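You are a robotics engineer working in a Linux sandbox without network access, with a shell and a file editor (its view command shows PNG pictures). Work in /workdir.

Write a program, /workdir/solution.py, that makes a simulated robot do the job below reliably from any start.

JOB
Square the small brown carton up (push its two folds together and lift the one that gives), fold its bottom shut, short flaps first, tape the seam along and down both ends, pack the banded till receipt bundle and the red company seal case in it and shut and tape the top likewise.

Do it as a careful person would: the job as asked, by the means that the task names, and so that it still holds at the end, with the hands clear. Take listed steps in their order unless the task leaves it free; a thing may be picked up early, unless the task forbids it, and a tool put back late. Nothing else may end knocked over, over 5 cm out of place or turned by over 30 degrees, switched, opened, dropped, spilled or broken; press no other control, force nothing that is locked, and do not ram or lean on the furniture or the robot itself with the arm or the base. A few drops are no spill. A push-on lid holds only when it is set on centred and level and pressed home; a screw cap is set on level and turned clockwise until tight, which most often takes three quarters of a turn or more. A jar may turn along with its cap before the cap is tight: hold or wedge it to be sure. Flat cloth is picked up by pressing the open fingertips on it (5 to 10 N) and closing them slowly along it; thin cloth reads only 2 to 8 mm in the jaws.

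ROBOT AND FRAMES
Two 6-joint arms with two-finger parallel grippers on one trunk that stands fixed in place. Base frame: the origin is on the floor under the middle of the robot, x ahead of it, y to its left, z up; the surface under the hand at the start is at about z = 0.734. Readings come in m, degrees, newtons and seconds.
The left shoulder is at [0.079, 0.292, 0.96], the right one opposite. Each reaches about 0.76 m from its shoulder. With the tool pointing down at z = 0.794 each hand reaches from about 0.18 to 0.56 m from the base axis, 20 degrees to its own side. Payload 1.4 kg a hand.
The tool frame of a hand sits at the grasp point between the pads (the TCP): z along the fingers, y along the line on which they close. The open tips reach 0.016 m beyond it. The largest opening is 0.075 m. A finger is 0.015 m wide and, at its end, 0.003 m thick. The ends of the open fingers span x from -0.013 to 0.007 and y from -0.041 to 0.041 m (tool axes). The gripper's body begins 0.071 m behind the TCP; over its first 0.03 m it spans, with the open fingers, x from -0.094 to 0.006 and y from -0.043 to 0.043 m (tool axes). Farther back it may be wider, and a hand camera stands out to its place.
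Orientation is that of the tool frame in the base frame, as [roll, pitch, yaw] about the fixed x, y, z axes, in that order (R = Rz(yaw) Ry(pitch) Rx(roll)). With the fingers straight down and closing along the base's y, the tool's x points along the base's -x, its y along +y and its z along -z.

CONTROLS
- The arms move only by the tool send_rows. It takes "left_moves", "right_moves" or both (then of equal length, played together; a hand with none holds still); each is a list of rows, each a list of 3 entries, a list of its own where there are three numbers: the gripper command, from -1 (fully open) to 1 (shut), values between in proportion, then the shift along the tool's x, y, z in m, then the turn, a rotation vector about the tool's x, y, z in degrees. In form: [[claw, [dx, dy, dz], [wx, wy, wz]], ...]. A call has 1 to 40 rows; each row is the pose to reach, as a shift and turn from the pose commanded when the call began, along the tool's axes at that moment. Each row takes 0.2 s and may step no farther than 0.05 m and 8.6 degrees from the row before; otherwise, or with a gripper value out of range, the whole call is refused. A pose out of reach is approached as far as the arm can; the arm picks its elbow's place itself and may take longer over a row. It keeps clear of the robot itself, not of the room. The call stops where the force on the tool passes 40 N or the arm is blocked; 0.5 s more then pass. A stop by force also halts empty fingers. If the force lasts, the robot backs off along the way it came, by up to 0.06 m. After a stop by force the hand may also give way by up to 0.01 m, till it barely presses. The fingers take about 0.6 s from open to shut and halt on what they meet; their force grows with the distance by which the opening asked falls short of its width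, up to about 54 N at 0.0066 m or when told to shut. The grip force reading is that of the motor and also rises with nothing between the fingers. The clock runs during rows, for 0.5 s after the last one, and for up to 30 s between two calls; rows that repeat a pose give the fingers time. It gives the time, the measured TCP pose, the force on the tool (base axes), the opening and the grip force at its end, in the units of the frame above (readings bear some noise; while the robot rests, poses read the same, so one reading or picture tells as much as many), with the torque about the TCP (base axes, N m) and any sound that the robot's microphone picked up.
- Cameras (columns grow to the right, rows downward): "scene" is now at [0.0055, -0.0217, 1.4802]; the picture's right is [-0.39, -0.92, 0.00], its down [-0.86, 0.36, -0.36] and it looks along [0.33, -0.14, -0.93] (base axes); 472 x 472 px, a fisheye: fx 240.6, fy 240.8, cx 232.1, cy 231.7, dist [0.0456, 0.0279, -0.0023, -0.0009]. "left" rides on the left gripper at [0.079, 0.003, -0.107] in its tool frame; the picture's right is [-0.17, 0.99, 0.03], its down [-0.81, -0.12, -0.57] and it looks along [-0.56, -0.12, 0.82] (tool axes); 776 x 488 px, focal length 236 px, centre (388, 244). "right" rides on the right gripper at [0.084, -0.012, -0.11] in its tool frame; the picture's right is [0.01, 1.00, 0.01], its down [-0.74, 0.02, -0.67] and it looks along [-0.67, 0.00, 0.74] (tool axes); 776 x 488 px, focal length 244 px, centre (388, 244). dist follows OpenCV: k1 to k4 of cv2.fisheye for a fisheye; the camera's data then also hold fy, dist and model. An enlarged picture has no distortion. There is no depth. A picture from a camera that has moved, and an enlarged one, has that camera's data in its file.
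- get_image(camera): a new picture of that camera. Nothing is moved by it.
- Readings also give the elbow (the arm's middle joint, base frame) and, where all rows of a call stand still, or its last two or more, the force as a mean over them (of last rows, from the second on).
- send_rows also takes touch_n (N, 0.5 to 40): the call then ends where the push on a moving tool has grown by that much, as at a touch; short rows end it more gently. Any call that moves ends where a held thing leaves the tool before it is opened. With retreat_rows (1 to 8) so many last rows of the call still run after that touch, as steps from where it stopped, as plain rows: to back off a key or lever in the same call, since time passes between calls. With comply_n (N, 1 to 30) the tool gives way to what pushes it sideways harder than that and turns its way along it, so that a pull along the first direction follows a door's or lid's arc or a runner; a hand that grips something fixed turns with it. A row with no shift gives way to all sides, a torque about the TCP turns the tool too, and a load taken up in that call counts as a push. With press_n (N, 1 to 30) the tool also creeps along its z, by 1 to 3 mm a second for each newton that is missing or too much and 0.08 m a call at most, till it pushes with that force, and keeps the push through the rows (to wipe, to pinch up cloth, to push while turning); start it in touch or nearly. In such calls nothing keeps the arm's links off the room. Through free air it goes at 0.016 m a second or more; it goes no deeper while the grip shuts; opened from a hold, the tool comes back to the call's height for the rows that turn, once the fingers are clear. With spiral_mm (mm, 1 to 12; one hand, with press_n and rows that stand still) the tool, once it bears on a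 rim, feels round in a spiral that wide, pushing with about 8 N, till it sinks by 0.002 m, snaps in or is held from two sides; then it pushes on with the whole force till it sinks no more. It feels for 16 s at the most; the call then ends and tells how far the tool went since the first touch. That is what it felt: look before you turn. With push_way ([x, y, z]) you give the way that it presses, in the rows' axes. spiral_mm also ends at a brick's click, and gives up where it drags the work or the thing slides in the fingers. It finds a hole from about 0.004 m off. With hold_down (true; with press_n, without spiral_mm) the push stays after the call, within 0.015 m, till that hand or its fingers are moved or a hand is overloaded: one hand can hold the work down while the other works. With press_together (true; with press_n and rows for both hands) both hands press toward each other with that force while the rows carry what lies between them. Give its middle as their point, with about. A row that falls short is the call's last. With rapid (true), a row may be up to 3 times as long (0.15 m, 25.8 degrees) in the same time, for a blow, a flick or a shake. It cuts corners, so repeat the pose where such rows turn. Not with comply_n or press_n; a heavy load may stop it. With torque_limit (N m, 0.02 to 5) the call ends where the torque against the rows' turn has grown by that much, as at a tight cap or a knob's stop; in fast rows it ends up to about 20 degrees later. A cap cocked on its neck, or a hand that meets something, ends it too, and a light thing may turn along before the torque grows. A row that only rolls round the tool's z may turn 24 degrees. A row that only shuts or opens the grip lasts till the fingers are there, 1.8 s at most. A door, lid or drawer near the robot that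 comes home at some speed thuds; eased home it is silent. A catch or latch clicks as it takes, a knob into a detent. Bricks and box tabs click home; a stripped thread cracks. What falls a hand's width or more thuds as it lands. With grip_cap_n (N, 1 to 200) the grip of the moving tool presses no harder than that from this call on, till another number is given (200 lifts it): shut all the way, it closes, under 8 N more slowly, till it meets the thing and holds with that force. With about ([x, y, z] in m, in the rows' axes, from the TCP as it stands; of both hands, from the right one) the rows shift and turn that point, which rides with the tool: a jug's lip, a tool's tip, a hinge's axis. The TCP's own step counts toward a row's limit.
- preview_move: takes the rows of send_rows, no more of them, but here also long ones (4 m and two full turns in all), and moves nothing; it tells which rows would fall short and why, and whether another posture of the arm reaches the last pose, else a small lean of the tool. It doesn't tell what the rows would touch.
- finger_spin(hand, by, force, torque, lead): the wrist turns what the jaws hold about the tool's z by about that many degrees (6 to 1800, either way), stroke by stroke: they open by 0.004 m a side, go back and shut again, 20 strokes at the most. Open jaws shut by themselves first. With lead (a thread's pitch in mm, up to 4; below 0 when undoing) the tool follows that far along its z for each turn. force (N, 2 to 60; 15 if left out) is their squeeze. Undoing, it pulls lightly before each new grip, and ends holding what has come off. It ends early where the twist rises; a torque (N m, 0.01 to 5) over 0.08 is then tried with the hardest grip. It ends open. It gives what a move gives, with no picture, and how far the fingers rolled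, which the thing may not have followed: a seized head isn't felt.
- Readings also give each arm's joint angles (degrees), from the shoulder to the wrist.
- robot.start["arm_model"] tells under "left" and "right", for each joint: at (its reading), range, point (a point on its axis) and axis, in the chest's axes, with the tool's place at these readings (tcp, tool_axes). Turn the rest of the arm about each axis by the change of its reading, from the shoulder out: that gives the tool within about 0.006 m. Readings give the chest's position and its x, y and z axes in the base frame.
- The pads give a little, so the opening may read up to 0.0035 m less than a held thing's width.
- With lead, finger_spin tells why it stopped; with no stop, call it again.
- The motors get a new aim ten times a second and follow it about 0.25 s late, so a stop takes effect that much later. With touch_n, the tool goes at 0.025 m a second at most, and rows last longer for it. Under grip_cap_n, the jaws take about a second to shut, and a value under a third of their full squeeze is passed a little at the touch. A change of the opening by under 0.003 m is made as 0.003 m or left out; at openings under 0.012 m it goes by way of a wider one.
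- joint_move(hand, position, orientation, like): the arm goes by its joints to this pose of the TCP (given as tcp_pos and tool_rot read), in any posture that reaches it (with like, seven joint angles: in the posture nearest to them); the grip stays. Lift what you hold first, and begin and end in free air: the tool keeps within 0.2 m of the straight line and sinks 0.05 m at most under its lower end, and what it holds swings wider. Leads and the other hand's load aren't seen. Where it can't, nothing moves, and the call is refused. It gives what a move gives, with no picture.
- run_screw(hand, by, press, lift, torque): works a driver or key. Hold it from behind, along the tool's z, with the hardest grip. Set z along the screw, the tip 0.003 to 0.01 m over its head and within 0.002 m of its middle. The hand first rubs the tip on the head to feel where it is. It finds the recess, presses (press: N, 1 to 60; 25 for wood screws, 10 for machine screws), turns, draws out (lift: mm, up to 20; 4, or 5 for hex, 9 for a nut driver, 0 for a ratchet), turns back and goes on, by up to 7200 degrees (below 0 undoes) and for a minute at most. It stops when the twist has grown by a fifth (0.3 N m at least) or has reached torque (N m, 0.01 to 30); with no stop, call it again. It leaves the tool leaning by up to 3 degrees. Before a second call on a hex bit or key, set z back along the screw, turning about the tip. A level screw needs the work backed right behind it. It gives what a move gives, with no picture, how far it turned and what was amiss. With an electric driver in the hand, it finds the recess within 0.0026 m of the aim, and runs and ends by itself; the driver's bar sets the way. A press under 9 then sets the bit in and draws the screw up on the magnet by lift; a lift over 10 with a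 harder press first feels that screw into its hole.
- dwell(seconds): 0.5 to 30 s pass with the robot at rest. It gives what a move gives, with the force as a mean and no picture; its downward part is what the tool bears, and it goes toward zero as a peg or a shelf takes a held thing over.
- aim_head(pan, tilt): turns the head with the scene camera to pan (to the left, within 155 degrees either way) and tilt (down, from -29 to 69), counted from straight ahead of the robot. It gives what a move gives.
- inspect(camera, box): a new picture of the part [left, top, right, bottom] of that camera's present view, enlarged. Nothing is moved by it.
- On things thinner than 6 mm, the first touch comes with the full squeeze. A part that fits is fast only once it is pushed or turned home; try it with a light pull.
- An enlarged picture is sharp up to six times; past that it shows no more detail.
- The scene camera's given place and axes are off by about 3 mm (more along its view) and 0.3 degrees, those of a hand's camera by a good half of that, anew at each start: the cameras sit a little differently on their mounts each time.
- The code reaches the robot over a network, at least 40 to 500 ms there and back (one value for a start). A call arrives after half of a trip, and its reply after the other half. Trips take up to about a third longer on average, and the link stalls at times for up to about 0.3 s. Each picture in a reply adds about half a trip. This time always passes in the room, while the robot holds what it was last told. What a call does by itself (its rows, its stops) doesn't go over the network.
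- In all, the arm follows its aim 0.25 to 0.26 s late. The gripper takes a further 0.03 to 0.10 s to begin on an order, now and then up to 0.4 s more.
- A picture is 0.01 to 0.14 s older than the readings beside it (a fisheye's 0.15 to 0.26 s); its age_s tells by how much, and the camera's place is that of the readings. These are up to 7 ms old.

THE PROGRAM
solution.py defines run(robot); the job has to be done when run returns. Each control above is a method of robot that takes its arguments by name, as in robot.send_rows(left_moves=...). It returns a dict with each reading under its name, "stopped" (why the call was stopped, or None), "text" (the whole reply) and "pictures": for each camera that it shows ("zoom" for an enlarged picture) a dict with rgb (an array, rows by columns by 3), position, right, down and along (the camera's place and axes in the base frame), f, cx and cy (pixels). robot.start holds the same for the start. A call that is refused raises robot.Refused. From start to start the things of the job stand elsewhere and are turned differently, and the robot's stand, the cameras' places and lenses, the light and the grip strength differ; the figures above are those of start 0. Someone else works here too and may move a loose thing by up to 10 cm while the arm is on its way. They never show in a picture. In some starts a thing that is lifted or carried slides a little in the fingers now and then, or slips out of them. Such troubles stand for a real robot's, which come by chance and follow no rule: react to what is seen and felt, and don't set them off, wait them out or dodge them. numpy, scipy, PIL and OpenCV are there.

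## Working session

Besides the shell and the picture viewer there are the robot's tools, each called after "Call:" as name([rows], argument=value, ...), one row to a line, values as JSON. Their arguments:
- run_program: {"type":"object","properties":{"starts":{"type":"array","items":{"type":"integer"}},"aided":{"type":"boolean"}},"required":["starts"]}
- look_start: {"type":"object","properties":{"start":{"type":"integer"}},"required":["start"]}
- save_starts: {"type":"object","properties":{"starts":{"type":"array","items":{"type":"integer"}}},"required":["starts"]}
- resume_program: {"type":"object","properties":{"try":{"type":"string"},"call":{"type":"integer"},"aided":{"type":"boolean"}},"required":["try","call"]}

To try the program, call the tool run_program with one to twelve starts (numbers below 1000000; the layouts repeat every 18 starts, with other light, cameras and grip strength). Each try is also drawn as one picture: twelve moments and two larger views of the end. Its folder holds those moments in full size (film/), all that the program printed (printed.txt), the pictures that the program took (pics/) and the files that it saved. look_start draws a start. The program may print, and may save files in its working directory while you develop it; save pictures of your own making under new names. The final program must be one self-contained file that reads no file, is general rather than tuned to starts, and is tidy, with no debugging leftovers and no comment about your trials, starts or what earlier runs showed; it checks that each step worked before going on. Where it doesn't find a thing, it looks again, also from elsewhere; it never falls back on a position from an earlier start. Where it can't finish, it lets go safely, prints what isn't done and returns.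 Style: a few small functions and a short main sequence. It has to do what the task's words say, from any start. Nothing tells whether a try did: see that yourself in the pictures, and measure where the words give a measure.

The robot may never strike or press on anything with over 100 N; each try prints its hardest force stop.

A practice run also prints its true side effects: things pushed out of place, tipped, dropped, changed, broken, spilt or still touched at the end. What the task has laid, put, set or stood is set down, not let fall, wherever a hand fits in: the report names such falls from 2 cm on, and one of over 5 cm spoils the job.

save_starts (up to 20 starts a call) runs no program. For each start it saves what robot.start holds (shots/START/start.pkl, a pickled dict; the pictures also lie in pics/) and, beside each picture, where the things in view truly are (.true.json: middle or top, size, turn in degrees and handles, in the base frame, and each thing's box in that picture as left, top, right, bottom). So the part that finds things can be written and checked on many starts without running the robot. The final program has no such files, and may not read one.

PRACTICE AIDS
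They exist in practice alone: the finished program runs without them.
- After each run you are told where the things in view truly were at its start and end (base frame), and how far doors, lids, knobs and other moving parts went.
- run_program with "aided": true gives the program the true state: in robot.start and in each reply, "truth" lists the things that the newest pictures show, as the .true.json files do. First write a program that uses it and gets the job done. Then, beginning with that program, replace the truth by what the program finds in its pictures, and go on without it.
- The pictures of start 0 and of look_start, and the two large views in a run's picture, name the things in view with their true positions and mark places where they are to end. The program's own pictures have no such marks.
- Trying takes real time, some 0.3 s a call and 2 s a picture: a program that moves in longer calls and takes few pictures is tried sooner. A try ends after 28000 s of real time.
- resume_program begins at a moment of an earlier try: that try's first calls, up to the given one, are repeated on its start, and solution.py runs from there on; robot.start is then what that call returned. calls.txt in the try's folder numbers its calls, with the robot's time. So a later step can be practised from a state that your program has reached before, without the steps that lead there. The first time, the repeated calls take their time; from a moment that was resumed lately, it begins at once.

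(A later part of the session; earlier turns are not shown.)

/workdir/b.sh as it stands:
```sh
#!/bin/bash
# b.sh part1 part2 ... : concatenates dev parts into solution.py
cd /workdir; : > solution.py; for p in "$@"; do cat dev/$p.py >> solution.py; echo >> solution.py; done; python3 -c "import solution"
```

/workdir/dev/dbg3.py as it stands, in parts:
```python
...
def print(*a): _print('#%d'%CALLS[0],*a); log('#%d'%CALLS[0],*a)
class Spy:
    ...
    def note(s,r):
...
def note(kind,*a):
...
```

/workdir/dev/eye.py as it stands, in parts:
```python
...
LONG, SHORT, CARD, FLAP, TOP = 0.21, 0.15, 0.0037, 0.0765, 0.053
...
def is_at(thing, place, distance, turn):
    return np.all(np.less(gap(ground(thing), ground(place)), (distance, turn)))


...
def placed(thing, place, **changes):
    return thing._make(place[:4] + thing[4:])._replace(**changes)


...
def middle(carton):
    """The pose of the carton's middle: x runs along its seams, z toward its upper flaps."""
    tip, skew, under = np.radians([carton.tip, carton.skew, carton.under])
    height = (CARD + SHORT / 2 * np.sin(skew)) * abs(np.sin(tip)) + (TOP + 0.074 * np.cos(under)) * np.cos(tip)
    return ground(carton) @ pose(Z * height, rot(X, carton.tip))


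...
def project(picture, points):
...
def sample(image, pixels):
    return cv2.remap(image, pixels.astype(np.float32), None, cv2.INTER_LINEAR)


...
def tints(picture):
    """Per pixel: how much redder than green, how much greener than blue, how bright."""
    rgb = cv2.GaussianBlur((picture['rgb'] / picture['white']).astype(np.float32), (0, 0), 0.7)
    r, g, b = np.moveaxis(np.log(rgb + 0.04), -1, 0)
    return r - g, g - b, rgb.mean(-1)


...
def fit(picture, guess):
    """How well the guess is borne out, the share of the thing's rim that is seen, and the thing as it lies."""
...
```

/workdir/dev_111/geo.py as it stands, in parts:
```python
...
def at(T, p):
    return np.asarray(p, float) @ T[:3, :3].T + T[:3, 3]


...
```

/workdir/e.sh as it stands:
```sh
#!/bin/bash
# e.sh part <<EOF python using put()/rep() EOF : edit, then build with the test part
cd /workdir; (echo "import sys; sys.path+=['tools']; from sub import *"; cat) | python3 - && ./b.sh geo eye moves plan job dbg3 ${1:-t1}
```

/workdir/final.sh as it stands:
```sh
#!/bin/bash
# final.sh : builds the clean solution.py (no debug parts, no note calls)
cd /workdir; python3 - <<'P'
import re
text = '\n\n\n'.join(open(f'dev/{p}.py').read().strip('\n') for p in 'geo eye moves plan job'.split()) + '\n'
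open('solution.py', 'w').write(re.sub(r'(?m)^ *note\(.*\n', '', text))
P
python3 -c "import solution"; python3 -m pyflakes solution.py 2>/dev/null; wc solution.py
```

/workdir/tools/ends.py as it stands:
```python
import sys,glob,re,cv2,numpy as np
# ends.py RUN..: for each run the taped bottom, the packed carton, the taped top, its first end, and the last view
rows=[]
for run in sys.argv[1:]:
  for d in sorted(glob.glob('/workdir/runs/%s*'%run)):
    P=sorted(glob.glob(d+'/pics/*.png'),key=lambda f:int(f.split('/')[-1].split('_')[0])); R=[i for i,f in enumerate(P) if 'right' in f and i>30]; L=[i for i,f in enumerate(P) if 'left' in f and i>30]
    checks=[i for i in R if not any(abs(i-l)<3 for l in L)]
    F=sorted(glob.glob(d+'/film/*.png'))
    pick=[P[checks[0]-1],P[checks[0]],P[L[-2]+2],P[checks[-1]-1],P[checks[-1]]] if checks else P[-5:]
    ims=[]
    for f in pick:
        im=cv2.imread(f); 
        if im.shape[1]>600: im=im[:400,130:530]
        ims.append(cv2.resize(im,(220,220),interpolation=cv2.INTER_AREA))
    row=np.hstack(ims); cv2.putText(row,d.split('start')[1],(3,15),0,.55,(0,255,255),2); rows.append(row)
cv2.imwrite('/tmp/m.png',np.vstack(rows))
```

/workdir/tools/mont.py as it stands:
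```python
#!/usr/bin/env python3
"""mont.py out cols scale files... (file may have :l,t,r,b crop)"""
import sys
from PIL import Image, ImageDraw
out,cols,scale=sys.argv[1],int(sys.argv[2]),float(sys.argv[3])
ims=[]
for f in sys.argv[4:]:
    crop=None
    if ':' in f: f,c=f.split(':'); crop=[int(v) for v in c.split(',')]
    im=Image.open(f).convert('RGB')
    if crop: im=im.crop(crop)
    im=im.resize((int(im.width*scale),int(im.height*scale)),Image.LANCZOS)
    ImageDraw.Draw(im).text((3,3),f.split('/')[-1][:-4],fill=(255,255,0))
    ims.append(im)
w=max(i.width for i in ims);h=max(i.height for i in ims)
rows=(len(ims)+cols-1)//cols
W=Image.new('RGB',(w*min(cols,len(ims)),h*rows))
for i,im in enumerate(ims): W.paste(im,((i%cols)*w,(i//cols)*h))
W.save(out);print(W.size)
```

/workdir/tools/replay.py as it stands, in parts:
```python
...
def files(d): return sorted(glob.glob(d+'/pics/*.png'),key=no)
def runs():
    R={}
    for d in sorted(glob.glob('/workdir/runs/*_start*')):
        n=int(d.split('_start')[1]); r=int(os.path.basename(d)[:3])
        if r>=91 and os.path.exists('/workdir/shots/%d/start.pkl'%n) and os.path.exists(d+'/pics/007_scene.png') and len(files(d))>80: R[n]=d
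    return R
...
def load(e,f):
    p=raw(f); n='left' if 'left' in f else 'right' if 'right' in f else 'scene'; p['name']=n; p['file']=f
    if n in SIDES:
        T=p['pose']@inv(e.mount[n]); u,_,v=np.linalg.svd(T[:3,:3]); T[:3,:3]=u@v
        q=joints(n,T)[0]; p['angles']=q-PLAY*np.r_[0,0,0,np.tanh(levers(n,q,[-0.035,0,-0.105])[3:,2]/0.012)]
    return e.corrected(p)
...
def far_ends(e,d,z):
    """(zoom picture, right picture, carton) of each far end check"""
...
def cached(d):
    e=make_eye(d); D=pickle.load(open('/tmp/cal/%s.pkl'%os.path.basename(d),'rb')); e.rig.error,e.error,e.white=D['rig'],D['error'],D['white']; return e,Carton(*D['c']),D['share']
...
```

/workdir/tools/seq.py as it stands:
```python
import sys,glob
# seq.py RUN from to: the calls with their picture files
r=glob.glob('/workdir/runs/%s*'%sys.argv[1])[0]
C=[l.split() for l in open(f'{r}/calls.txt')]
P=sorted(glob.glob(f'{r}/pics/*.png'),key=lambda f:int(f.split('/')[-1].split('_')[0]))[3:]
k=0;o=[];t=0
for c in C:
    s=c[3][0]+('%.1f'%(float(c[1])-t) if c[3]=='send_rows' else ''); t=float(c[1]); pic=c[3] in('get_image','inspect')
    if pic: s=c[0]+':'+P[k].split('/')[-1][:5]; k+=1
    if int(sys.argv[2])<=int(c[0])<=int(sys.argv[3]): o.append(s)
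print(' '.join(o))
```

View /tmp/m.png

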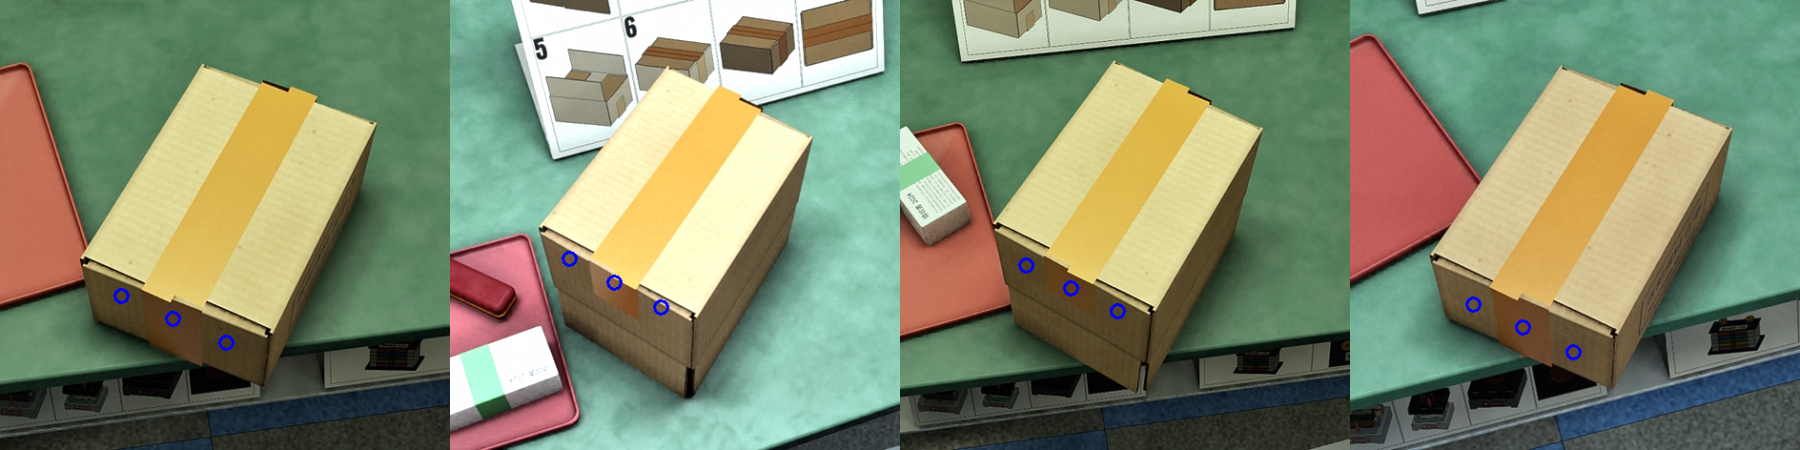

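```bash
cd /workdir && export PYTHONPATH=$PYTHONPATH:/workdir/tools && cat > /tmp/h.py <<'E'
from replay import *
end = np.array([[0.107, 0, TOP - down] for down in (0.019, 0.036, 0.054)])
pts=np.array([*end * [-1, 1, 1], *np.linspace([-0.095, 0, TOP], [0.095, 0, TOP], 20)])
V=np.arange(-0.06,0.0601,0.002); D=[]
def prof(q,seen,pts):
    px=project(q,at(middle(seen), pts[:,None]+V[:,None]*Y)); return np.array([sample(t,px) for t in tints(q)])
for n,d in runs().items():
    e,c,sh=cached(d); F=files(d); ends=far_ends(e,d,c.z)
    for q,p,carton in ends[:3]:
        D.append((n,'near',prof(q,placed(carton,fit(q,carton)[2]),pts)))
        s=placed(carton,fit(p,carton)[2]); D.append((n,'far',prof(p,s if is_at(s,carton,.015,4) else carton,end)))
    seen=set()
    for q,p,carton in ends:   # the bare near end, before the first pass
        if carton.under in seen: continue
        seen.add(carton.under); k=F.index(p['file']); L=[i for i in range(30,k) if 'left' in F[i] and 'right' in F[i+2]]
        while len(L)>1 and L[-1]-L[-2]<16: L.pop()
        b=load(e,F[L[-1]-1]); g=fit(b,carton._replace(front=46,back=46))
        if g[1]>.4: D.append((n,'bare',prof(b,g[2],pts[:3])))
pickle.dump(D,open('/tmp/prof.pkl','wb'))
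E
python3 /tmp/h.py; cat > /tmp/i.py <<'E'
import pickle,numpy as np
D=pickle.load(open('/tmp/prof.pkl','rb')); V=np.arange(-0.06,0.0601,0.002)
def band(P,c,w): return P[...,abs(V-c)<w+1e-4].mean(-1)
def old(P): y=P[0]+P[1]; return band(y,0,0)-np.maximum(band(y,-.044,0),band(y,.044,0))
def avg(P): y=P[0]+P[1]; return band(y,0,.008)-np.maximum(band(y,-.044,.008),band(y,.044,.008))
def avg2(P): y=P[0]+P[1]; return band(y,0,.008)-(band(y,-.044,.008)+band(y,.044,.008))/2
def red(P): y=2*P[0]+P[1]; return band(y,0,.008)-np.maximum(band(y,-.044,.008),band(y,.044,.008))
def redonly(P): y=P[0]; return band(y,0,.008)-np.maximum(band(y,-.044,.008),band(y,.044,.008))
for f in (old,avg,avg2,red,redonly):
    print(f.__name__)
    for k in ('near','far'): print('  ',k,' '.join('%d:%.2f'%(n,v) for v,n in sorted((f(P).min(),n) for n,kk,P in D if kk==k)[:7]))
    print('   bare',' '.join('%d:%.2f'%(n,v) for v,n in sorted((f(P).max(),n) for n,kk,P in D if kk=='bare')[::-1][:9]),sum(k=='bare' for _,k,_ in D))
E
python3 /tmp/i.py; python3 tools/mont.py /tmp/m.png 3 0.6 runs/114_start223/pics/500_zoom.png runs/114_start223/pics/552_zoom.png $(ls runs/114_start223/pics/*zoom.png | awk -F/ '$4>"370" && $4<"400"' | head -1)
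```

```text
old
   near 215:0.13 202:0.22 217:0.33 215:0.33 220:0.37 217:0.38 206:0.39
   far 1:-0.02 128:0.18 200:0.21 214:0.27 203:0.29 203:0.31 2:0.33
   bare 220:1.48 13:1.44 112:1.41 16:1.21 6:1.20 223:1.15 222:1.05 208:1.02 219:1.01 91
avg
   near 215:0.15 202:0.22 217:0.32 220:0.35 215:0.36 206:0.38 217:0.39
   far 1:-0.04 200:0.22 128:0.22 214:0.26 203:0.31 149:0.33 2:0.33
   bare 220:1.43 112:1.42 13:1.41 16:1.20 6:1.18 223:1.13 222:1.06 219:1.00 208:0.99 91
avg2
   near 215:0.16 202:0.24 217:0.33 215:0.37 220:0.40 206:0.40 217:0.40
   far 1:-0.01 200:0.24 128:0.25 214:0.29 203:0.32 149:0.33 2:0.34
   bare 220:1.45 112:1.43 13:1.42 16:1.20 6:1.19 223:1.15 222:1.07 208:1.02 219:1.01 91
red
   near 215:0.30 202:0.35 220:0.47 119:0.50 215:0.52 217:0.52 17:0.53
   far 1:-0.04 200:0.37 128:0.39 214:0.41 2:0.49 203:0.51 210:0.51
   bare 112:1.65 13:1.65 220:1.63 16:1.46 6:1.42 223:1.38 222:1.30 208:1.22 209:1.22 91
redonly
   near 119:0.06 119:0.06 127:0.08 216:0.08 215:0.09 127:0.09 109:0.09
   far 1:-0.01 200:0.14 114:0.14 219:0.15 210:0.15 214:0.15 2:0.15
   bare 204:0.29 214:0.28 5:0.27 205:0.27 16:0.26 206:0.25 223:0.25 138:0.25 203:0.24 91
(849, 283)
```

View /tmp/m.png

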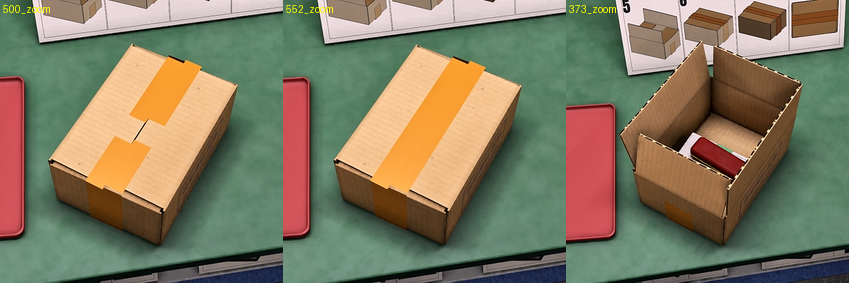

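```bash
cd /workdir && cat >> /tmp/i.py <<'E'
first={}
for n,k,P in D:
    if k=='bare': first.setdefault(n,P)
for f in (old,red):
    print('BARE',' '.join('%d:%.2f'%(n,v) for v,n in sorted((f(P).max(),n) for n,P in first.items())[::-1][:8]))
def red1(P): y=2*P[0]+P[1]; return band(y,0,0)-np.maximum(band(y,-.044,0),band(y,.044,0))
print('BARE1',' '.join('%d:%.2f'%(n,v) for v,n in sorted((red1(P).max(),n) for n,P in first.items())[::-1][:8]))
print('TAPED1',' '.join('%d:%.2f'%(n,v) for v,n in sorted((red1(P).min(),n) for n,k,P in D if k!='bare')[:8]))
E
python3 /tmp/i.py | tail -4
```

```text
BARE 207:0.06 109:0.05 15:0.03 208:0.03 16:0.03 217:0.03 211:0.03 126:0.02
BARE 109:0.03 147:0.03 15:0.02 208:0.02 219:0.01 215:0.01 3:0.01 114:0.01
BARE1 109:0.06 207:0.05 200:0.04 208:0.04 215:0.04 15:0.03 16:0.03 1:0.03
TAPED1 1:-0.02 215:0.28 202:0.33 128:0.34 200:0.35 214:0.44 2:0.48 203:0.48
```

```bash
cd /workdir && ./e.sh all <<'E'
rep('job','''        yellow = sample(np.add(*tints(picture)[:2]), project(picture, lanes))
        note('lane', picture, yellow[0] - yellow[1:].max(0))
        return (yellow[0] - yellow[1:].max(0) > 0.1).all()
''','''        red, yellow, _ = tints(picture)
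        orange = sample(2 * red + yellow, project(picture, lanes))
        note('lane', picture, orange[0] - orange[1:].max(0))
        return (orange[0] - orange[1:].max(0) > 0.14).all()
''','are yellower all along','are more orange all along')
E
./final.sh; diff dev_111/solution_111.py solution.py
```

```text
 1503  8042 66163 solution.py
376a377
> ROOM_COLOUR, CARD_COLOUR, TABLE_COLOUR = (1.02, 1, 0.94), (0.87, 0.76, 0.55), (0.44, 0.57, 0.45)
399a401
>     """White as bright as the brightest things in a view of the room, with the cast of those that aren't overexposed."""
401,402c403,404
<     least = pixels.min(1)
<     return np.median(pixels[least >= np.percentile(least, 95)], 0)
---
>     sound = pixels[(pixels.min(1) > 40) & (pixels.max(1) < 230)]
>     return np.median(sound / sound[:, 1:2], 0) / ROOM_COLOUR * np.percentile(pixels[:, 1], 97.5)
608c610
<         self.white = {name: white_of(picture) for name, picture in self.wide.items()}
---
>         self.white = dict.fromkeys(self.wide, white_of(self.wide['scene']))
699c701
<         """Sets each camera's white by the colour of the card; the head's, which has white paper in view, only half way."""
---
>         """Sets each camera's white by the card and the table round it; the head's, which sees the room, only half way."""
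701,702c703,706
<             card = [p['rgb'][covered_by(p, shape(carton))] for p in pictures if p['name'] == name]
<             white = np.median(np.vstack(card), 0) / [0.88, 0.76, 0.53]
---
>             views = [(p['rgb'], covered_by(p, shape(carton))) for p in pictures if p['name'] == name]
>             card = np.vstack([rgb[mask] for rgb, mask in views])
>             table = np.vstack([rgb[grown(mask, 41) > grown(mask, 9)] for rgb, mask in views])
>             white = np.sqrt(np.median(card, 0) / CARD_COLOUR * np.median(table, 0) / TABLE_COLOUR)
1286c1290
<         carton = job.eye.find([guess], range(-45, 46, 5))
---
>         carton = job.eye.find([guess._replace(z=TABLE + rise) for rise in (-0.02, -0.01, 0, 0.01)], range(-45, 46, 5))
1399c1403
<     """Whether the seam and both ends are yellower all along the tape's way than beside it."""
---
>     """Whether the seam and both ends are more orange all along the tape's way than beside it."""
1402,1404c1406,1410
<         lanes = at(middle(seen), np.add(points, np.multiply.outer([[0], [-0.045], [0.045]], Y)))
<         yellow = sample(np.add(*tints(picture)[:2]), project(picture, lanes))
<         return (yellow[0] - yellow[1:].max(0) > 0.1).all()
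---
>         frame = middle(seen if is_at(seen, carton, 0.015, 4) else carton)
>         lanes = at(frame, np.add(points, np.multiply.outer([[0], [-0.045], [0.045]], Y)))
>         red, yellow, _ = tints(picture)
>         orange = sample(2 * red + yellow, project(picture, lanes))
>         return (orange[0] - orange[1:].max(0) > 0.14).all()
```

Call:
run_program(starts=[218,221,224,225,226,227])

```text
start 218: the program ran to its end; ended at 1292 s after 540 calls; force stops 1, the hardest at 40 N; side effects: none; picture: runs/121_start218/film.png
truly, at the start (base frame, m): small brown carton middle [0.314, -0.157, 0.734], turned -108.0 degrees; banded till receipt bundle middle [0.46, 0.186, 0.756], turned -115.0 degrees; small brown carton inside top [0.271, -0.144, 0.81], turned -108.0 degrees; red company seal case middle [0.357, 0.219, 0.75], turned 125.0 degrees; small brown carton back wall middle [0.269, -0.3, 0.743], turned to 178.0 degrees (shut 90.0, open 0.0); small brown carton left wall middle [0.323, -0.129, 0.74], turned to 2.0 degrees (shut 90.0, open 0.0); small brown carton front top flap middle [0.399, -0.184, 0.734], turned to 0.0 degrees (shut 90.0, open 0.0); small brown carton left top flap middle [0.404, -0.154, 0.74], turned to 0.0 degrees (shut 90.0, open 0.0); small brown carton back top flap middle [0.353, -0.327, 0.743], turned to 0.0 degrees (shut 90.0, open 0.0); small brown carton front bottom flap middle [0.229, -0.131, 0.734], turned to 0.0 degrees (shut 90.0, open 0.0); small brown carton left bottom flap middle [0.242, -0.103, 0.74], turned to 0.0 degrees (shut 90.0, open 0.0); small brown carton back bottom flap middle [0.184, -0.274, 0.743], turned to 0.0 degrees (shut 90.0, open 0.0); carton leaflet middle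 [0.661, -0.278, 0.865], turned -82.0 degrees; outgoing goods tray middle [0.411, 0.165, 0.738], turned 88.0 degrees; red tape gun middle [0.331, -0.609, 0.761], turned 12.0 degrees
truly, at the end (base frame, m): small brown carton middle [0.474, -0.104, 0.784], turned -45.0 degrees; red company seal case middle [0.412, -0.164, 0.79], turned -135.0 degrees; red tape gun middle [0.33, -0.603, 0.761], turned 12.0 degrees; small brown carton back wall middle [0.368, -0.215, 0.784], turned to 91.5 degrees (shut 90.0, open 0.0)
truly, parts that move: small brown carton back wall turns from 90 (shut) to 0 (open) degrees: 178 at the start, 45.1 to 178 on the way, 91.5 at the end; small brown carton left wall turns from 90 (shut) to 0 (open) degrees: 2 at the start, 2 to 134.9 on the way, 88.5 at the end; small brown carton front top flap turns from 90 (shut) to 0 (open) degrees: 0 at the start, -14 to 90.5 on the way, 90.5 at the end; small brown carton left top flap turns from 90 (shut) to 0 (open) degrees: 0 at the start, -1.4 to 163.2 on the way, 94 at the end; small brown carton back top flap turns from 90 (shut) to 0 (open) degrees: 0 at the start, -0.4 to 90.5 on the way, 90.4 at the end; small brown carton front bottom flap turns from 90 (shut) to 0 (open) degrees: 0 at the start, -2 to 90.5 on the way, 90.2 at the end; small brown carton left bottom flap turns from 90 (shut) to 0 (open) degrees: 0 at the start, 0 to 163.3 on the way, 90.3 at the end; small brown carton back bottom flap turns from 90 (shut) to 0 (open) degrees: 0 at the start, -14.8 to 90.6 on the way, 90.2 at the end
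square: the carton does not give
square: stopped in row 6 (left hand): the force on the tool passed its limit at 40 N (the readings are from after the stop); the commanded pose is now the measured one
square: a fold has slipped off the fingertips

start 221: the program ran to its end; ended at 1024 s after 459 calls; force stops 0; side effects: none; picture: runs/121_start221/film.png
truly, at the start (base frame, m): small brown carton middle [0.416, -0.154, 0.737], turned -97.0 degrees; banded till receipt bundle middle [0.422, 0.169, 0.761], turned -172.0 degrees; small brown carton inside top [0.372, -0.149, 0.814], turned -97.0 degrees; red company seal case middle [0.522, 0.22, 0.755], turned -51.0 degrees; small brown carton left bottom flap middle [0.336, -0.114, 0.743], turned to 0.0 degrees (shut 90.0, open 0.0); small brown carton front bottom flap middle [0.328, -0.143, 0.737], turned to 0.0 degrees (shut 90.0, open 0.0); small brown carton left wall middle [0.42, -0.124, 0.743], turned to 2.0 degrees (shut 90.0, open 0.0); small brown carton back bottom flap middle [0.311, -0.292, 0.746], turned to 0.0 degrees (shut 90.0, open 0.0); small brown carton back wall middle [0.399, -0.303, 0.746], turned to 178.0 degrees (shut 90.0, open 0.0); small brown carton left top flap middle [0.504, -0.134, 0.743], turned to 0.0 degrees (shut 90.0, open 0.0); small brown carton front top flap middle [0.505, -0.164, 0.737], turned to 0.0 degrees (shut 90.0, open 0.0); small brown carton back top flap middle [0.487, -0.313, 0.746], turned to 0.0 degrees (shut 90.0, open 0.0); outgoing goods tray middle [0.442, 0.223, 0.742], turned -46.0 degrees; carton leaflet middle [0.722, -0.216, 0.868], turned -82.0 degrees
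truly, at the end (base frame, m): small brown carton middle [0.486, -0.092, 0.788], turned -45.0 degrees; red company seal case middle [0.425, -0.152, 0.798], turned 45.0 degrees
truly, parts that move: small brown carton left bottom flap turns from 90 (shut) to 0 (open) degrees: 0 at the start, 0 to 163.7 on the way, 89.7 at the end; small brown carton front bottom flap turns from 90 (shut) to 0 (open) degrees: 0 at the start, -5 to 90.3 on the way, 90 at the end; small brown carton left wall turns from 90 (shut) to 0 (open) degrees: 2 at the start, 2 to 135 on the way, 87.4 at the end; small brown carton back bottom flap turns from 90 (shut) to 0 (open) degrees: 0 at the start, -13.9 to 90.4 on the way, 90.1 at the end; small brown carton back wall turns from 90 (shut) to 0 (open) degrees: 178 at the start, 45 to 178 on the way, 92.6 at the end; small brown carton left top flap turns from 90 (shut) to 0 (open) degrees: 0 at the start, -1.4 to 162.8 on the way, 94 at the end; small brown carton front top flap turns from 90 (shut) to 0 (open) degrees: 0 at the start, -14.2 to 90.4 on the way, 90.4 at the end; small brown carton back top flap turns from 90 (shut) to 0 (open) degrees: 0 at the start, -0.9 to 90.4 on the way, 90.3 at the end

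start 224: the program ran to its end; ended at 1187 s after 537 calls; force stops 0; side effects: none; picture: runs/121_start224/film.png
truly, at the start (base frame, m): small brown carton middle [0.522, -0.103, 0.735], turned -100.0 degrees; banded till receipt bundle middle [0.523, 0.275, 0.758], turned 1.0 degrees; small brown carton inside top [0.478, -0.095, 0.811], turned -100.0 degrees; red company seal case middle [0.507, 0.179, 0.751], turned -95.0 degrees; small brown carton back bottom flap middle [0.407, -0.234, 0.744], turned to 0.0 degrees (shut 90.0, open 0.0); small brown carton right bottom flap middle [0.406, -0.265, 0.737], turned to -0.0 degrees (shut 90.0, open 0.0); small brown carton front bottom flap middle [0.434, -0.087, 0.735], turned to 0.0 degrees (shut 90.0, open 0.0); small brown carton left bottom flap middle [0.444, -0.058, 0.741], turned to 0.0 degrees (shut 90.0, open 0.0); small brown carton back wall middle [0.495, -0.25, 0.744], turned to 178.0 degrees (shut 90.0, open 0.0); small brown carton left wall middle [0.527, -0.073, 0.741], turned to 2.0 degrees (shut 90.0, open 0.0); small brown carton back top flap middle [0.582, -0.266, 0.744], turned to 0.0 degrees (shut 90.0, open 0.0); small brown carton front top flap middle [0.609, -0.119, 0.735], turned to 0.0 degrees (shut 90.0, open 0.0); small brown carton left top flap middle [0.611, -0.088, 0.741], turned to 0.0 degrees (shut 90.0, open 0.0)
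truly, at the end (base frame, m): small brown carton middle [0.493, -0.09, 0.785], turned -46.0 degrees; red company seal case middle [0.439, -0.145, 0.794], turned -136.0 degrees
truly, parts that move: small brown carton back bottom flap turns from 90 (shut) to 0 (open) degrees: 0 at the start, -13.6 to 90.4 on the way, 90.1 at the end; small brown carton right bottom flap turns from 90 (shut) to 0 (open) degrees: -0 at the start, -0.2 to 163.8 on the way, 89.7 at the end; small brown carton front bottom flap turns from 90 (shut) to 0 (open) degrees: 0 at the start, -6.4 to 90.4 on the way, 90 at the end; small brown carton left bottom flap turns from 90 (shut) to 0 (open) degrees: 0 at the start, 0 to 162.4 on the way, 89.8 at the end; small brown carton back wall turns from 90 (shut) to 0 (open) degrees: 178 at the start, 50.5 to 178 on the way, 92.6 at the end; small brown carton left wall turns from 90 (shut) to 0 (open) degrees: 2 at the start, 2 to 129.5 on the way, 87.4 at the end; small brown carton back top flap turns from 90 (shut) to 0 (open) degrees: 0 at the start, -0.4 to 90.4 on the way, 90.3 at the end; small brown carton front top flap turns from 90 (shut) to 0 (open) degrees: 0 at the start, -13.9 to 90.4 on the way, 90.4 at the end
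pack: the left hand does not hold what it should

start 225: the program ran to its end; ended at 1247 s after 467 calls; force stops 0; side effects: none; picture: runs/121_start225/film.png
truly, at the start (base frame, m): small brown carton middle [0.395, -0.159, 0.726], turned -101.0 degrees; banded till receipt bundle middle [0.442, 0.266, 0.749], turned -109.0 degrees; small brown carton inside top [0.351, -0.151, 0.803], turned -101.0 degrees; red company seal case middle [0.349, 0.256, 0.741], turned -113.0 degrees; small brown carton left bottom flap middle [0.317, -0.114, 0.732], turned to 0.0 degrees (shut 90.0, open 0.0); small brown carton front bottom flap middle [0.307, -0.143, 0.726], turned to 0.0 degrees (shut 90.0, open 0.0); outgoing goods tray middle [0.407, 0.217, 0.73], turned 91.0 degrees; small brown carton left wall middle [0.4, -0.129, 0.732], turned to 2.0 degrees (shut 90.0, open 0.0); small brown carton back bottom flap middle [0.28, -0.29, 0.735], turned to 0.0 degrees (shut 90.0, open 0.0); small brown carton back wall middle [0.367, -0.306, 0.735], turned to 178.0 degrees (shut 90.0, open 0.0); small brown carton left top flap middle [0.484, -0.145, 0.732], turned to 0.0 degrees (shut 90.0, open 0.0); small brown carton front top flap middle [0.482, -0.175, 0.726], turned to 0.0 degrees (shut 90.0, open 0.0); small brown carton back top flap middle [0.455, -0.322, 0.735], turned to 0.0 degrees (shut 90.0, open 0.0)
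truly, at the end (base frame, m): small brown carton middle [0.49, -0.091, 0.776], turned -45.0 degrees; red company seal case middle [0.435, -0.148, 0.783], turned -135.0 degrees; red tape gun middle [0.447, -0.532, 0.753], turned 24.0 degrees
truly, parts that move: small brown carton left bottom flap turns from 90 (shut) to 0 (open) degrees: 0 at the start, 0 to 162.9 on the way, 90.6 at the end; small brown carton front bottom flap turns from 90 (shut) to 0 (open) degrees: 0 at the start, -2.3 to 90.4 on the way, 90.1 at the end; small brown carton left wall turns from 90 (shut) to 0 (open) degrees: 2 at the start, 2 to 134.9 on the way, 87.4 at the end; small brown carton back bottom flap turns from 90 (shut) to 0 (open) degrees: 0 at the start, -15.1 to 90.6 on the way, 90.1 at the end; small brown carton back wall turns from 90 (shut) to 0 (open) degrees: 178 at the start, 45.1 to 178 on the way, 92.6 at the end; small brown carton left top flap turns from 90 (shut) to 0 (open) degrees: 0 at the start, -1.2 to 163.6 on the way, 96.7 at the end; small brown carton front top flap turns from 90 (shut) to 0 (open) degrees: 0 at the start, -14.7 to 90.5 on the way, 90.5 at the end; small brown carton back top flap turns from 90 (shut) to 0 (open) degrees: 0 at the start, -0.6 to 90.4 on the way, 90.3 at the end

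start 226: the program ran to its end; ended at 1042 s after 464 calls; force stops 0; side effects: none; picture: runs/121_start226/film.png
truly, at the start (base frame, m): small brown carton middle [0.433, 0.038, 0.739], turned -107.0 degrees; banded till receipt bundle middle [0.55, 0.358, 0.762], turned 91.0 degrees; small brown carton inside top [0.39, 0.051, 0.816], turned -107.0 degrees; red company seal case middle [0.441, 0.351, 0.755], turned -59.0 degrees; red tape gun middle [0.423, -0.454, 0.766], turned -21.0 degrees; outgoing goods tray middle [0.503, 0.307, 0.743], turned 83.0 degrees; small brown carton left bottom flap middle [0.36, 0.091, 0.746], turned to 0.0 degrees (shut 90.0, open 0.0); small brown carton right wall middle [0.381, -0.134, 0.742], turned to 2.0 degrees (shut 90.0, open 0.0); small brown carton front bottom flap middle [0.347, 0.064, 0.739], turned to 0.0 degrees (shut 90.0, open 0.0); small brown carton right bottom flap middle [0.3, -0.11, 0.742], turned to -0.0 degrees (shut 90.0, open 0.0); small brown carton right top flap middle [0.462, -0.159, 0.742], turned to -0.0 degrees (shut 90.0, open 0.0); small brown carton left wall middle [0.441, 0.067, 0.746], turned to 2.0 degrees (shut 90.0, open 0.0); small brown carton back wall middle [0.39, -0.105, 0.748], turned to 178.0 degrees (shut 90.0, open 0.0); small brown carton back bottom flap middle [0.304, -0.08, 0.748], turned to 0.0 degrees (shut 90.0, open 0.0); small brown carton back top flap middle [0.475, -0.131, 0.748], turned to 0.0 degrees (shut 90.0, open 0.0); small brown carton left top flap middle [0.523, 0.043, 0.746], turned to 0.0 degrees (shut 90.0, open 0.0)
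truly, at the end (base frame, m): small brown carton middle [0.483, -0.083, 0.79], turned -45.0 degrees; red company seal case middle [0.426, -0.144, 0.798], turned -136.0 degrees; red tape gun middle [0.419, -0.451, 0.766], turned -21.0 degrees
truly, parts that move: small brown carton left bottom flap turns from 90 (shut) to 0 (open) degrees: 0 at the start, 0 to 163 on the way, 89.7 at the end; small brown carton right wall turns from 90 (shut) to 0 (open) degrees: 2 at the start, 2 to 135 on the way, 87.4 at the end; small brown carton front bottom flap turns from 90 (shut) to 0 (open) degrees: 0 at the start, -2.9 to 90.4 on the way, 90.1 at the end; small brown carton right bottom flap turns from 90 (shut) to 0 (open) degrees: -0 at the start, -0 to 163.1 on the way, 90.1 at the end; small brown carton right top flap turns from 90 (shut) to 0 (open) degrees: -0 at the start, -0 to 164.6 on the way, 93.8 at the end; small brown carton left wall turns from 90 (shut) to 0 (open) degrees: 2 at the start, 2 to 135 on the way, 87.4 at the end; small brown carton back wall turns from 90 (shut) to 0 (open) degrees: 178 at the start, 45 to 178 on the way, 92.6 at the end; small brown carton back bottom flap turns from 90 (shut) to 0 (open) degrees: 0 at the start, -13.7 to 90.5 on the way, 90.1 at the end

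start 227: the program ran to its end; ended at 1072 s after 480 calls; force stops 0; side effects: banded till receipt bundle was let fall 2 cm into its place; picture: runs/121_start227/film.png
truly, at the start (base frame, m): small brown carton middle [0.516, -0.062, 0.739], turned -95.0 degrees; banded till receipt bundle middle [0.648, 0.311, 0.762], turned 46.0 degrees; small brown carton inside top [0.471, -0.058, 0.815], turned -95.0 degrees; red company seal case middle [0.524, 0.325, 0.755], turned -95.0 degrees; small brown carton back bottom flap middle [0.415, -0.204, 0.748], turned to 0.0 degrees (shut 90.0, open 0.0); small brown carton front bottom flap middle [0.427, -0.055, 0.739], turned to 0.0 degrees (shut 90.0, open 0.0); small brown carton left bottom flap middle [0.433, -0.025, 0.745], turned to 0.0 degrees (shut 90.0, open 0.0); small brown carton right bottom flap middle [0.417, -0.235, 0.741], turned to -0.0 degrees (shut 90.0, open 0.0); small brown carton back wall middle [0.504, -0.211, 0.748], turned to 178.0 degrees (shut 90.0, open 0.0); small brown carton left wall middle [0.518, -0.032, 0.745], turned to 2.0 degrees (shut 90.0, open 0.0); small brown carton back top flap middle [0.592, -0.218, 0.748], turned to 0.0 degrees (shut 90.0, open 0.0); small brown carton front top flap middle [0.604, -0.069, 0.739], turned to 0.0 degrees (shut 90.0, open 0.0); small brown carton left top flap middle [0.603, -0.039, 0.745], turned to 0.0 degrees (shut 90.0, open 0.0)
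truly, at the end (base frame, m): small brown carton middle [0.484, -0.095, 0.789], turned -47.0 degrees; red company seal case middle [0.423, -0.153, 0.797], turned -137.0 degrees
truly, parts that move: small brown carton back bottom flap turns from 90 (shut) to 0 (open) degrees: 0 at the start, -12.4 to 90.5 on the way, 90.1 at the end; small brown carton front bottom flap turns from 90 (shut) to 0 (open) degrees: 0 at the start, -2.9 to 90.4 on the way, 90.1 at the end; small brown carton left bottom flap turns from 90 (shut) to 0 (open) degrees: 0 at the start, 0 to 162.8 on the way, 89.9 at the end; small brown carton right bottom flap turns from 90 (shut) to 0 (open) degrees: -0 at the start, -0 to 164 on the way, 89.9 at the end; small brown carton back wall turns from 90 (shut) to 0 (open) degrees: 178 at the start, 45 to 178 on the way, 92.6 at the end; small brown carton left wall turns from 90 (shut) to 0 (open) degrees: 2 at the start, 2 to 135 on the way, 87.4 at the end; small brown carton back top flap turns from 90 (shut) to 0 (open) degrees: 0 at the start, -0.9 to 90.4 on the way, 90.3 at the end; small brown carton front top flap turns from 90 (shut) to 0 (open) degrees: 0 at the start, -13 to 90.4 on the way, 90.4 at the end
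```

```bash
cd /workdir; mkdir -p dev_121 && cp dev/*.py dev_121/ && cp solution.py dev_121/solution_121.py; python3 tools/ends.py 121
```

```text
(no output)
```

View /tmp/m.png

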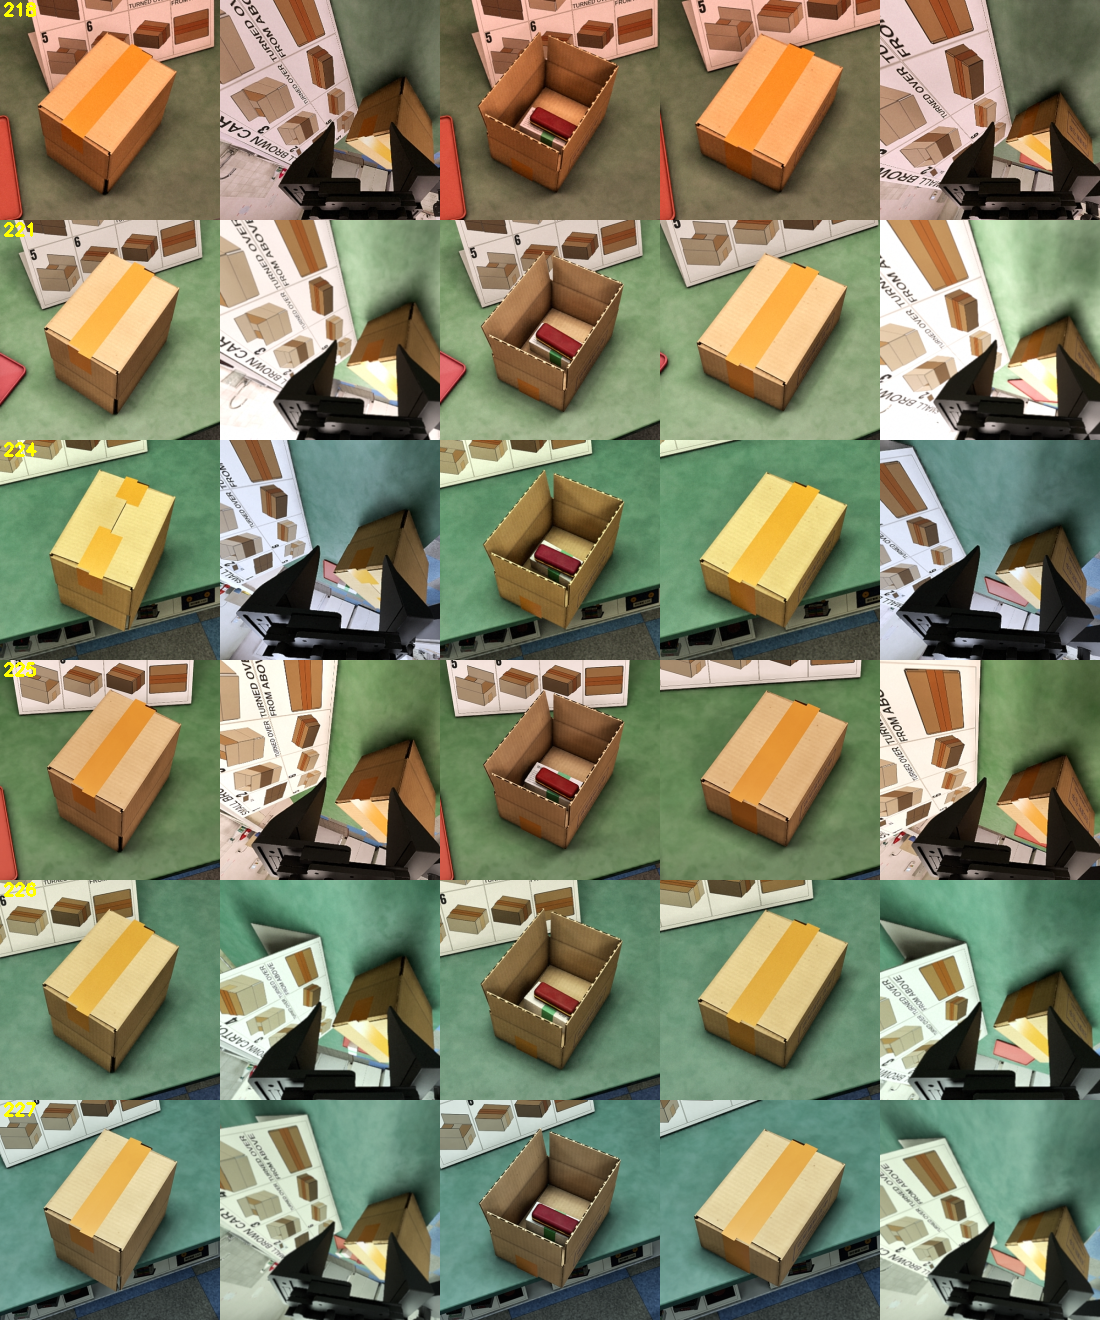

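```bash
cd /workdir && awk '/^def square/,/^def stand_up/' dev/moves.py | head -90; awk '/^def on_item/,/^def centre/' dev/moves.py
```

```text
def square(job, carton):
    """Pushes the folds together and lifts the right one, past square, since the card springs back.
    The tips only meet the folds at their creases while they bear on the table."""
    def poses(side, pitch, stations):
        return [at_fold(side, carton, pitch, *station) for station in stations]

    def way(side, *stations):
        return poses(side, pitches[side], stations)

    def hands(*stations):
        return [way(side, *stations) for side in SIDES]

    first, last = (0, 0, 0, 0.012, 0.08), (55, 0, 0, 0.03, 0.06)
    pitches = {s: easiest_of(s, range(0, 31, 5), lambda p: poses(s, p, [first, (20, 16), [120], last])) for s in SIDES}
    job.jaws.update(left=0, right=0.005)
    job.approach(carton, *(way[0] for way in hands(first)))
    job.move(*hands((0, 0, 0, 0.012, 0.01)), speed=0.1)
    job.move(*hands((0, 0, 2, 0.012)), speed=0.04)
    job.move(way('left', (0, 7, 5, 0.01)), way('right', (0, 13, 4.5, -0.008)), speed=0.04)
    for force in range(13, 23, 2):
        job.move(way('left', (0, force - 5, 5, 0.01)), way('right', (20, force, 1, -0.008)), speed=0.025)
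        note('square', job, carton, force)
        job.require(span(job.where('right'), job.goal['right']) > 0.012, 'a fold has slipped off the fingertips')
        if span(*map(job.where, SIDES)) < 0.356:
            break
    else:
        job.move(*hands((5, 6, 2), [0], (0, 0, 0, 0.015)), speed=0.04)
        raise Trouble('the carton does not give')
    job.move(*hands(*((a, np.interp(a, [36, 60], [force - 3, 6]), 1) for a in range(36, 121, 12))), speed=0.05)
    job.move(*hands((95, 2), [70], (55, 0, 0, 0.02), last), speed=0.07)


def on_flap(carton, flap, angle, pitch, along=0, reach=0.055):
    """A hand with the flap between its fingertips."""
    return hinge(carton, flap) @ pose(R=rot(X, INWARD[flap] * angle)) @ hand([along, 0, reach], X, pitch)


def stand_up(job, carton, place):
def on_item(item, pitch, lean=0):
    """A hand over a thing and on it, near one of its ends, so that the two fit into the carton together."""
    depth = GRIP_DEPTH + item.width / 4 * np.tan(np.radians(abs(lean)))
    T = ground(item) @ hand([-0.014 - item.length / 7, 0, item.height - depth], X, pitch, lean)
    return backed(T, 0.08), T


def grip_on(item):
    """The thing, one way round or the other, and the least pitch and lean at which the hand reaches it."""
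    tilts = sorted(product(range(-10, 51, 10), range(-24, 25, 8)), key=lambda t: t[0] + 2 * abs(t[1]))
    grips = ((item._replace(yaw=item.yaw + turn), *tilt) for tilt in tilts for turn in (0, 180))
    return easiest_of('left', grips, lambda grip: on_item(*grip))


def pick_up(job, item):
    item, *tilt = grip_on(item)
    job.jaws['left'] = min(WIDE, item.width + 0.03)
    job.approach(item, left=on_item(item, *tilt)[0])
    hover, pick = on_item(placed(item, job.seen_from('left', item)), *tilt)
    job.move(left=[hover, pick], speed=0.06)
    job.take(left=item.width)
    return hover, pick


def bring_near(job, item, place):
    over, down = on_item(placed(item, place), grip_on(item)[1])
    job.move(left=[pick_up(job, item)[0], over], speed=0.1)
    job.check_hold(left=item.width)
    job.move(left=down, speed=0.06)
    job.grip(left=WIDE)
    job.move(left=over)


def pack(job, item, carton, floor):
    """Sets a thing into the carton, across its middle, with the hand's camera above the flaps."""
    def inside(lean, up):
        edge = pose([-item.width / 2, up / 20, floor + up], rot(Y, -lean))
        T = edge @ hand([item.width / 2, -0.031, item.height - GRIP_DEPTH], Y, -10)
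        return [ground(carton) @ above(T, max(0, 0.183 - at(T, BRACKET)[2]))]

    def aloft(T, slack):
        T = pose(T[:3, 3], bent('left', T, [0, 0, 0, -slack, 0, 0])[:3, :3])
        return [above(T, carton.z + 0.225 - at(T @ inv(pick), shape(item)[0])[:, 2].min())]

    hover, pick = pick_up(job, item)
    mouth, place = (easiest('left', (inside(lean, up) for lean in range(0, 41, 2)))[0] for up in (0.13, 0))
    *way, over = (easiest('left', (aloft(T, slack) for slack in range(0, 31, 5)))[0] for T in arc('left', hover, mouth))
    job.move(left=[hover, *way], speed=0.12)
    try:
        job.approach(carton, left=over)
    except Trouble:
        job.check_hold(left=item.width)
        job.move(left=[*way[::-1], hover, pick], speed=0.08)
        raise
    job.check_hold(left=item.width)
    job.move(left=[bent('left', T, job.lag('left', over)) for T in (mouth, place)], speed=0.06)
    release = job.let_down if isinstance(item, Bundle) else job.grip
    release(left=min(WIDE, job.opening('left') + 0.022))
    job.move(left=[mouth, over], speed=0.1)


def centre(job, carton):
```

```bash
cd /workdir && ls runs/121_start224/pics | grep png | sed 's/.png//; s/_zoom/z/; s/_right/R/; s/_left/L/; s/_scene/S/' | tr '\n' ' '
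```

```text
000L 000R 000S 007S 008L 009R 013S 014z 015z 019L 023L 026L 030L 034L 038L 041L 045L 051R 055R 058R 062R 066R 070R 074R 078R 080z 083S 084z 085z 086z 089z 104z 105z 107z 111z 114z 125z 126z 129z 138z 139z 142z 151z 153z 161z 164z 172z 173z 175z 191z 194z 201z 204z 211z 212z 215z 231z 232z 233z 235z 242z 245z 249R 255z 259L 261z 264R 294z 295z 296z 297z 299z 303R 310z 313L 315z 318R 348z 349z 352R 354z 356z 362z 363z 365z 373z 375S 376z 378S 379z 380z 382z 384L 389z 396z 397z 400S 401z 402z 404z 406L 417z 418z 420S 421z 422z 424z 426L 431z 436z 437z 439z 447z 449z 456z 457z 459z 466z 468z 483z 485z 493z 495z 502z 503z 505z 521z 522z 523z 525z 529R 535z 538L 540z 543R 572z 573z 576R 578z 580z 592z 
```

Call:
save_starts(starts=[224,225,226,227])

```text
shots/224: start.pkl, pics/000_scene.true.json, pics/000_right.true.json, pics/000_left.true.json
shots/225: start.pkl, pics/000_scene.true.json, pics/000_right.true.json, pics/000_left.true.json
shots/226: start.pkl, pics/000_scene.true.json, pics/000_right.true.json, pics/000_left.true.json
shots/227: start.pkl, pics/000_scene.true.json, pics/000_right.true.json, pics/000_left.true.json
```

```bash
cd /workdir && d=runs/121_start224/pics; python3 tools/mont.py /tmp/m.png 4 0.6 $d/295_zoom.png $d/299_zoom.png $d/349_zoom.png $d/303_right.png; python3 tools/seq.py 121_start224 225 330 | fold -w 200
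```

```text
(1860, 292)
225:264_r s3.4 s4.2 s2.8 s2.2 s2.6 s2.0 s5.2 s2.8 s2.7 s4.2 s4.2 s3.2 s1.6 s2.4 s3.0 s3.3 s1.2 s1.8 s4.2 s3.8 s3.0 s6.4 s2.6 s1.4 s1.5 s6.5 252:294_z 253:295_z 254:296_z 255:297_z s4.8 257:299_z s1.8 
s1.4 d 261:303_r s1.6 s1.4 s1.2 s6.4 s5.4 267:310_z s1.7 d 270:313_l s5.2 272:315_z s3.2 d 275:318_r s3.4 s4.2 s2.8 s2.4 s2.6 s1.8 s5.2 s2.8 s2.7 s4.2 s4.2 s3.6 s1.6 s2.5 s2.8 s3.5 s1.1 s1.8 s4.2 s3.8
 s3.0 s6.5 s2.6 s1.4 s1.6 s6.4 302:348_z 303:349_z s6.6 d 306:352_r s6.5 308:354_z s6.8 310:356_z s3.6 s6.8 s2.4 s5.4 315:362_z 316:363_z s6.8 318:365_z s2.4 s2.0 s1.1 s5.0 s1.6 s1.3 s5.7 326:373_z d 
328:375_s 329:376_z d
```

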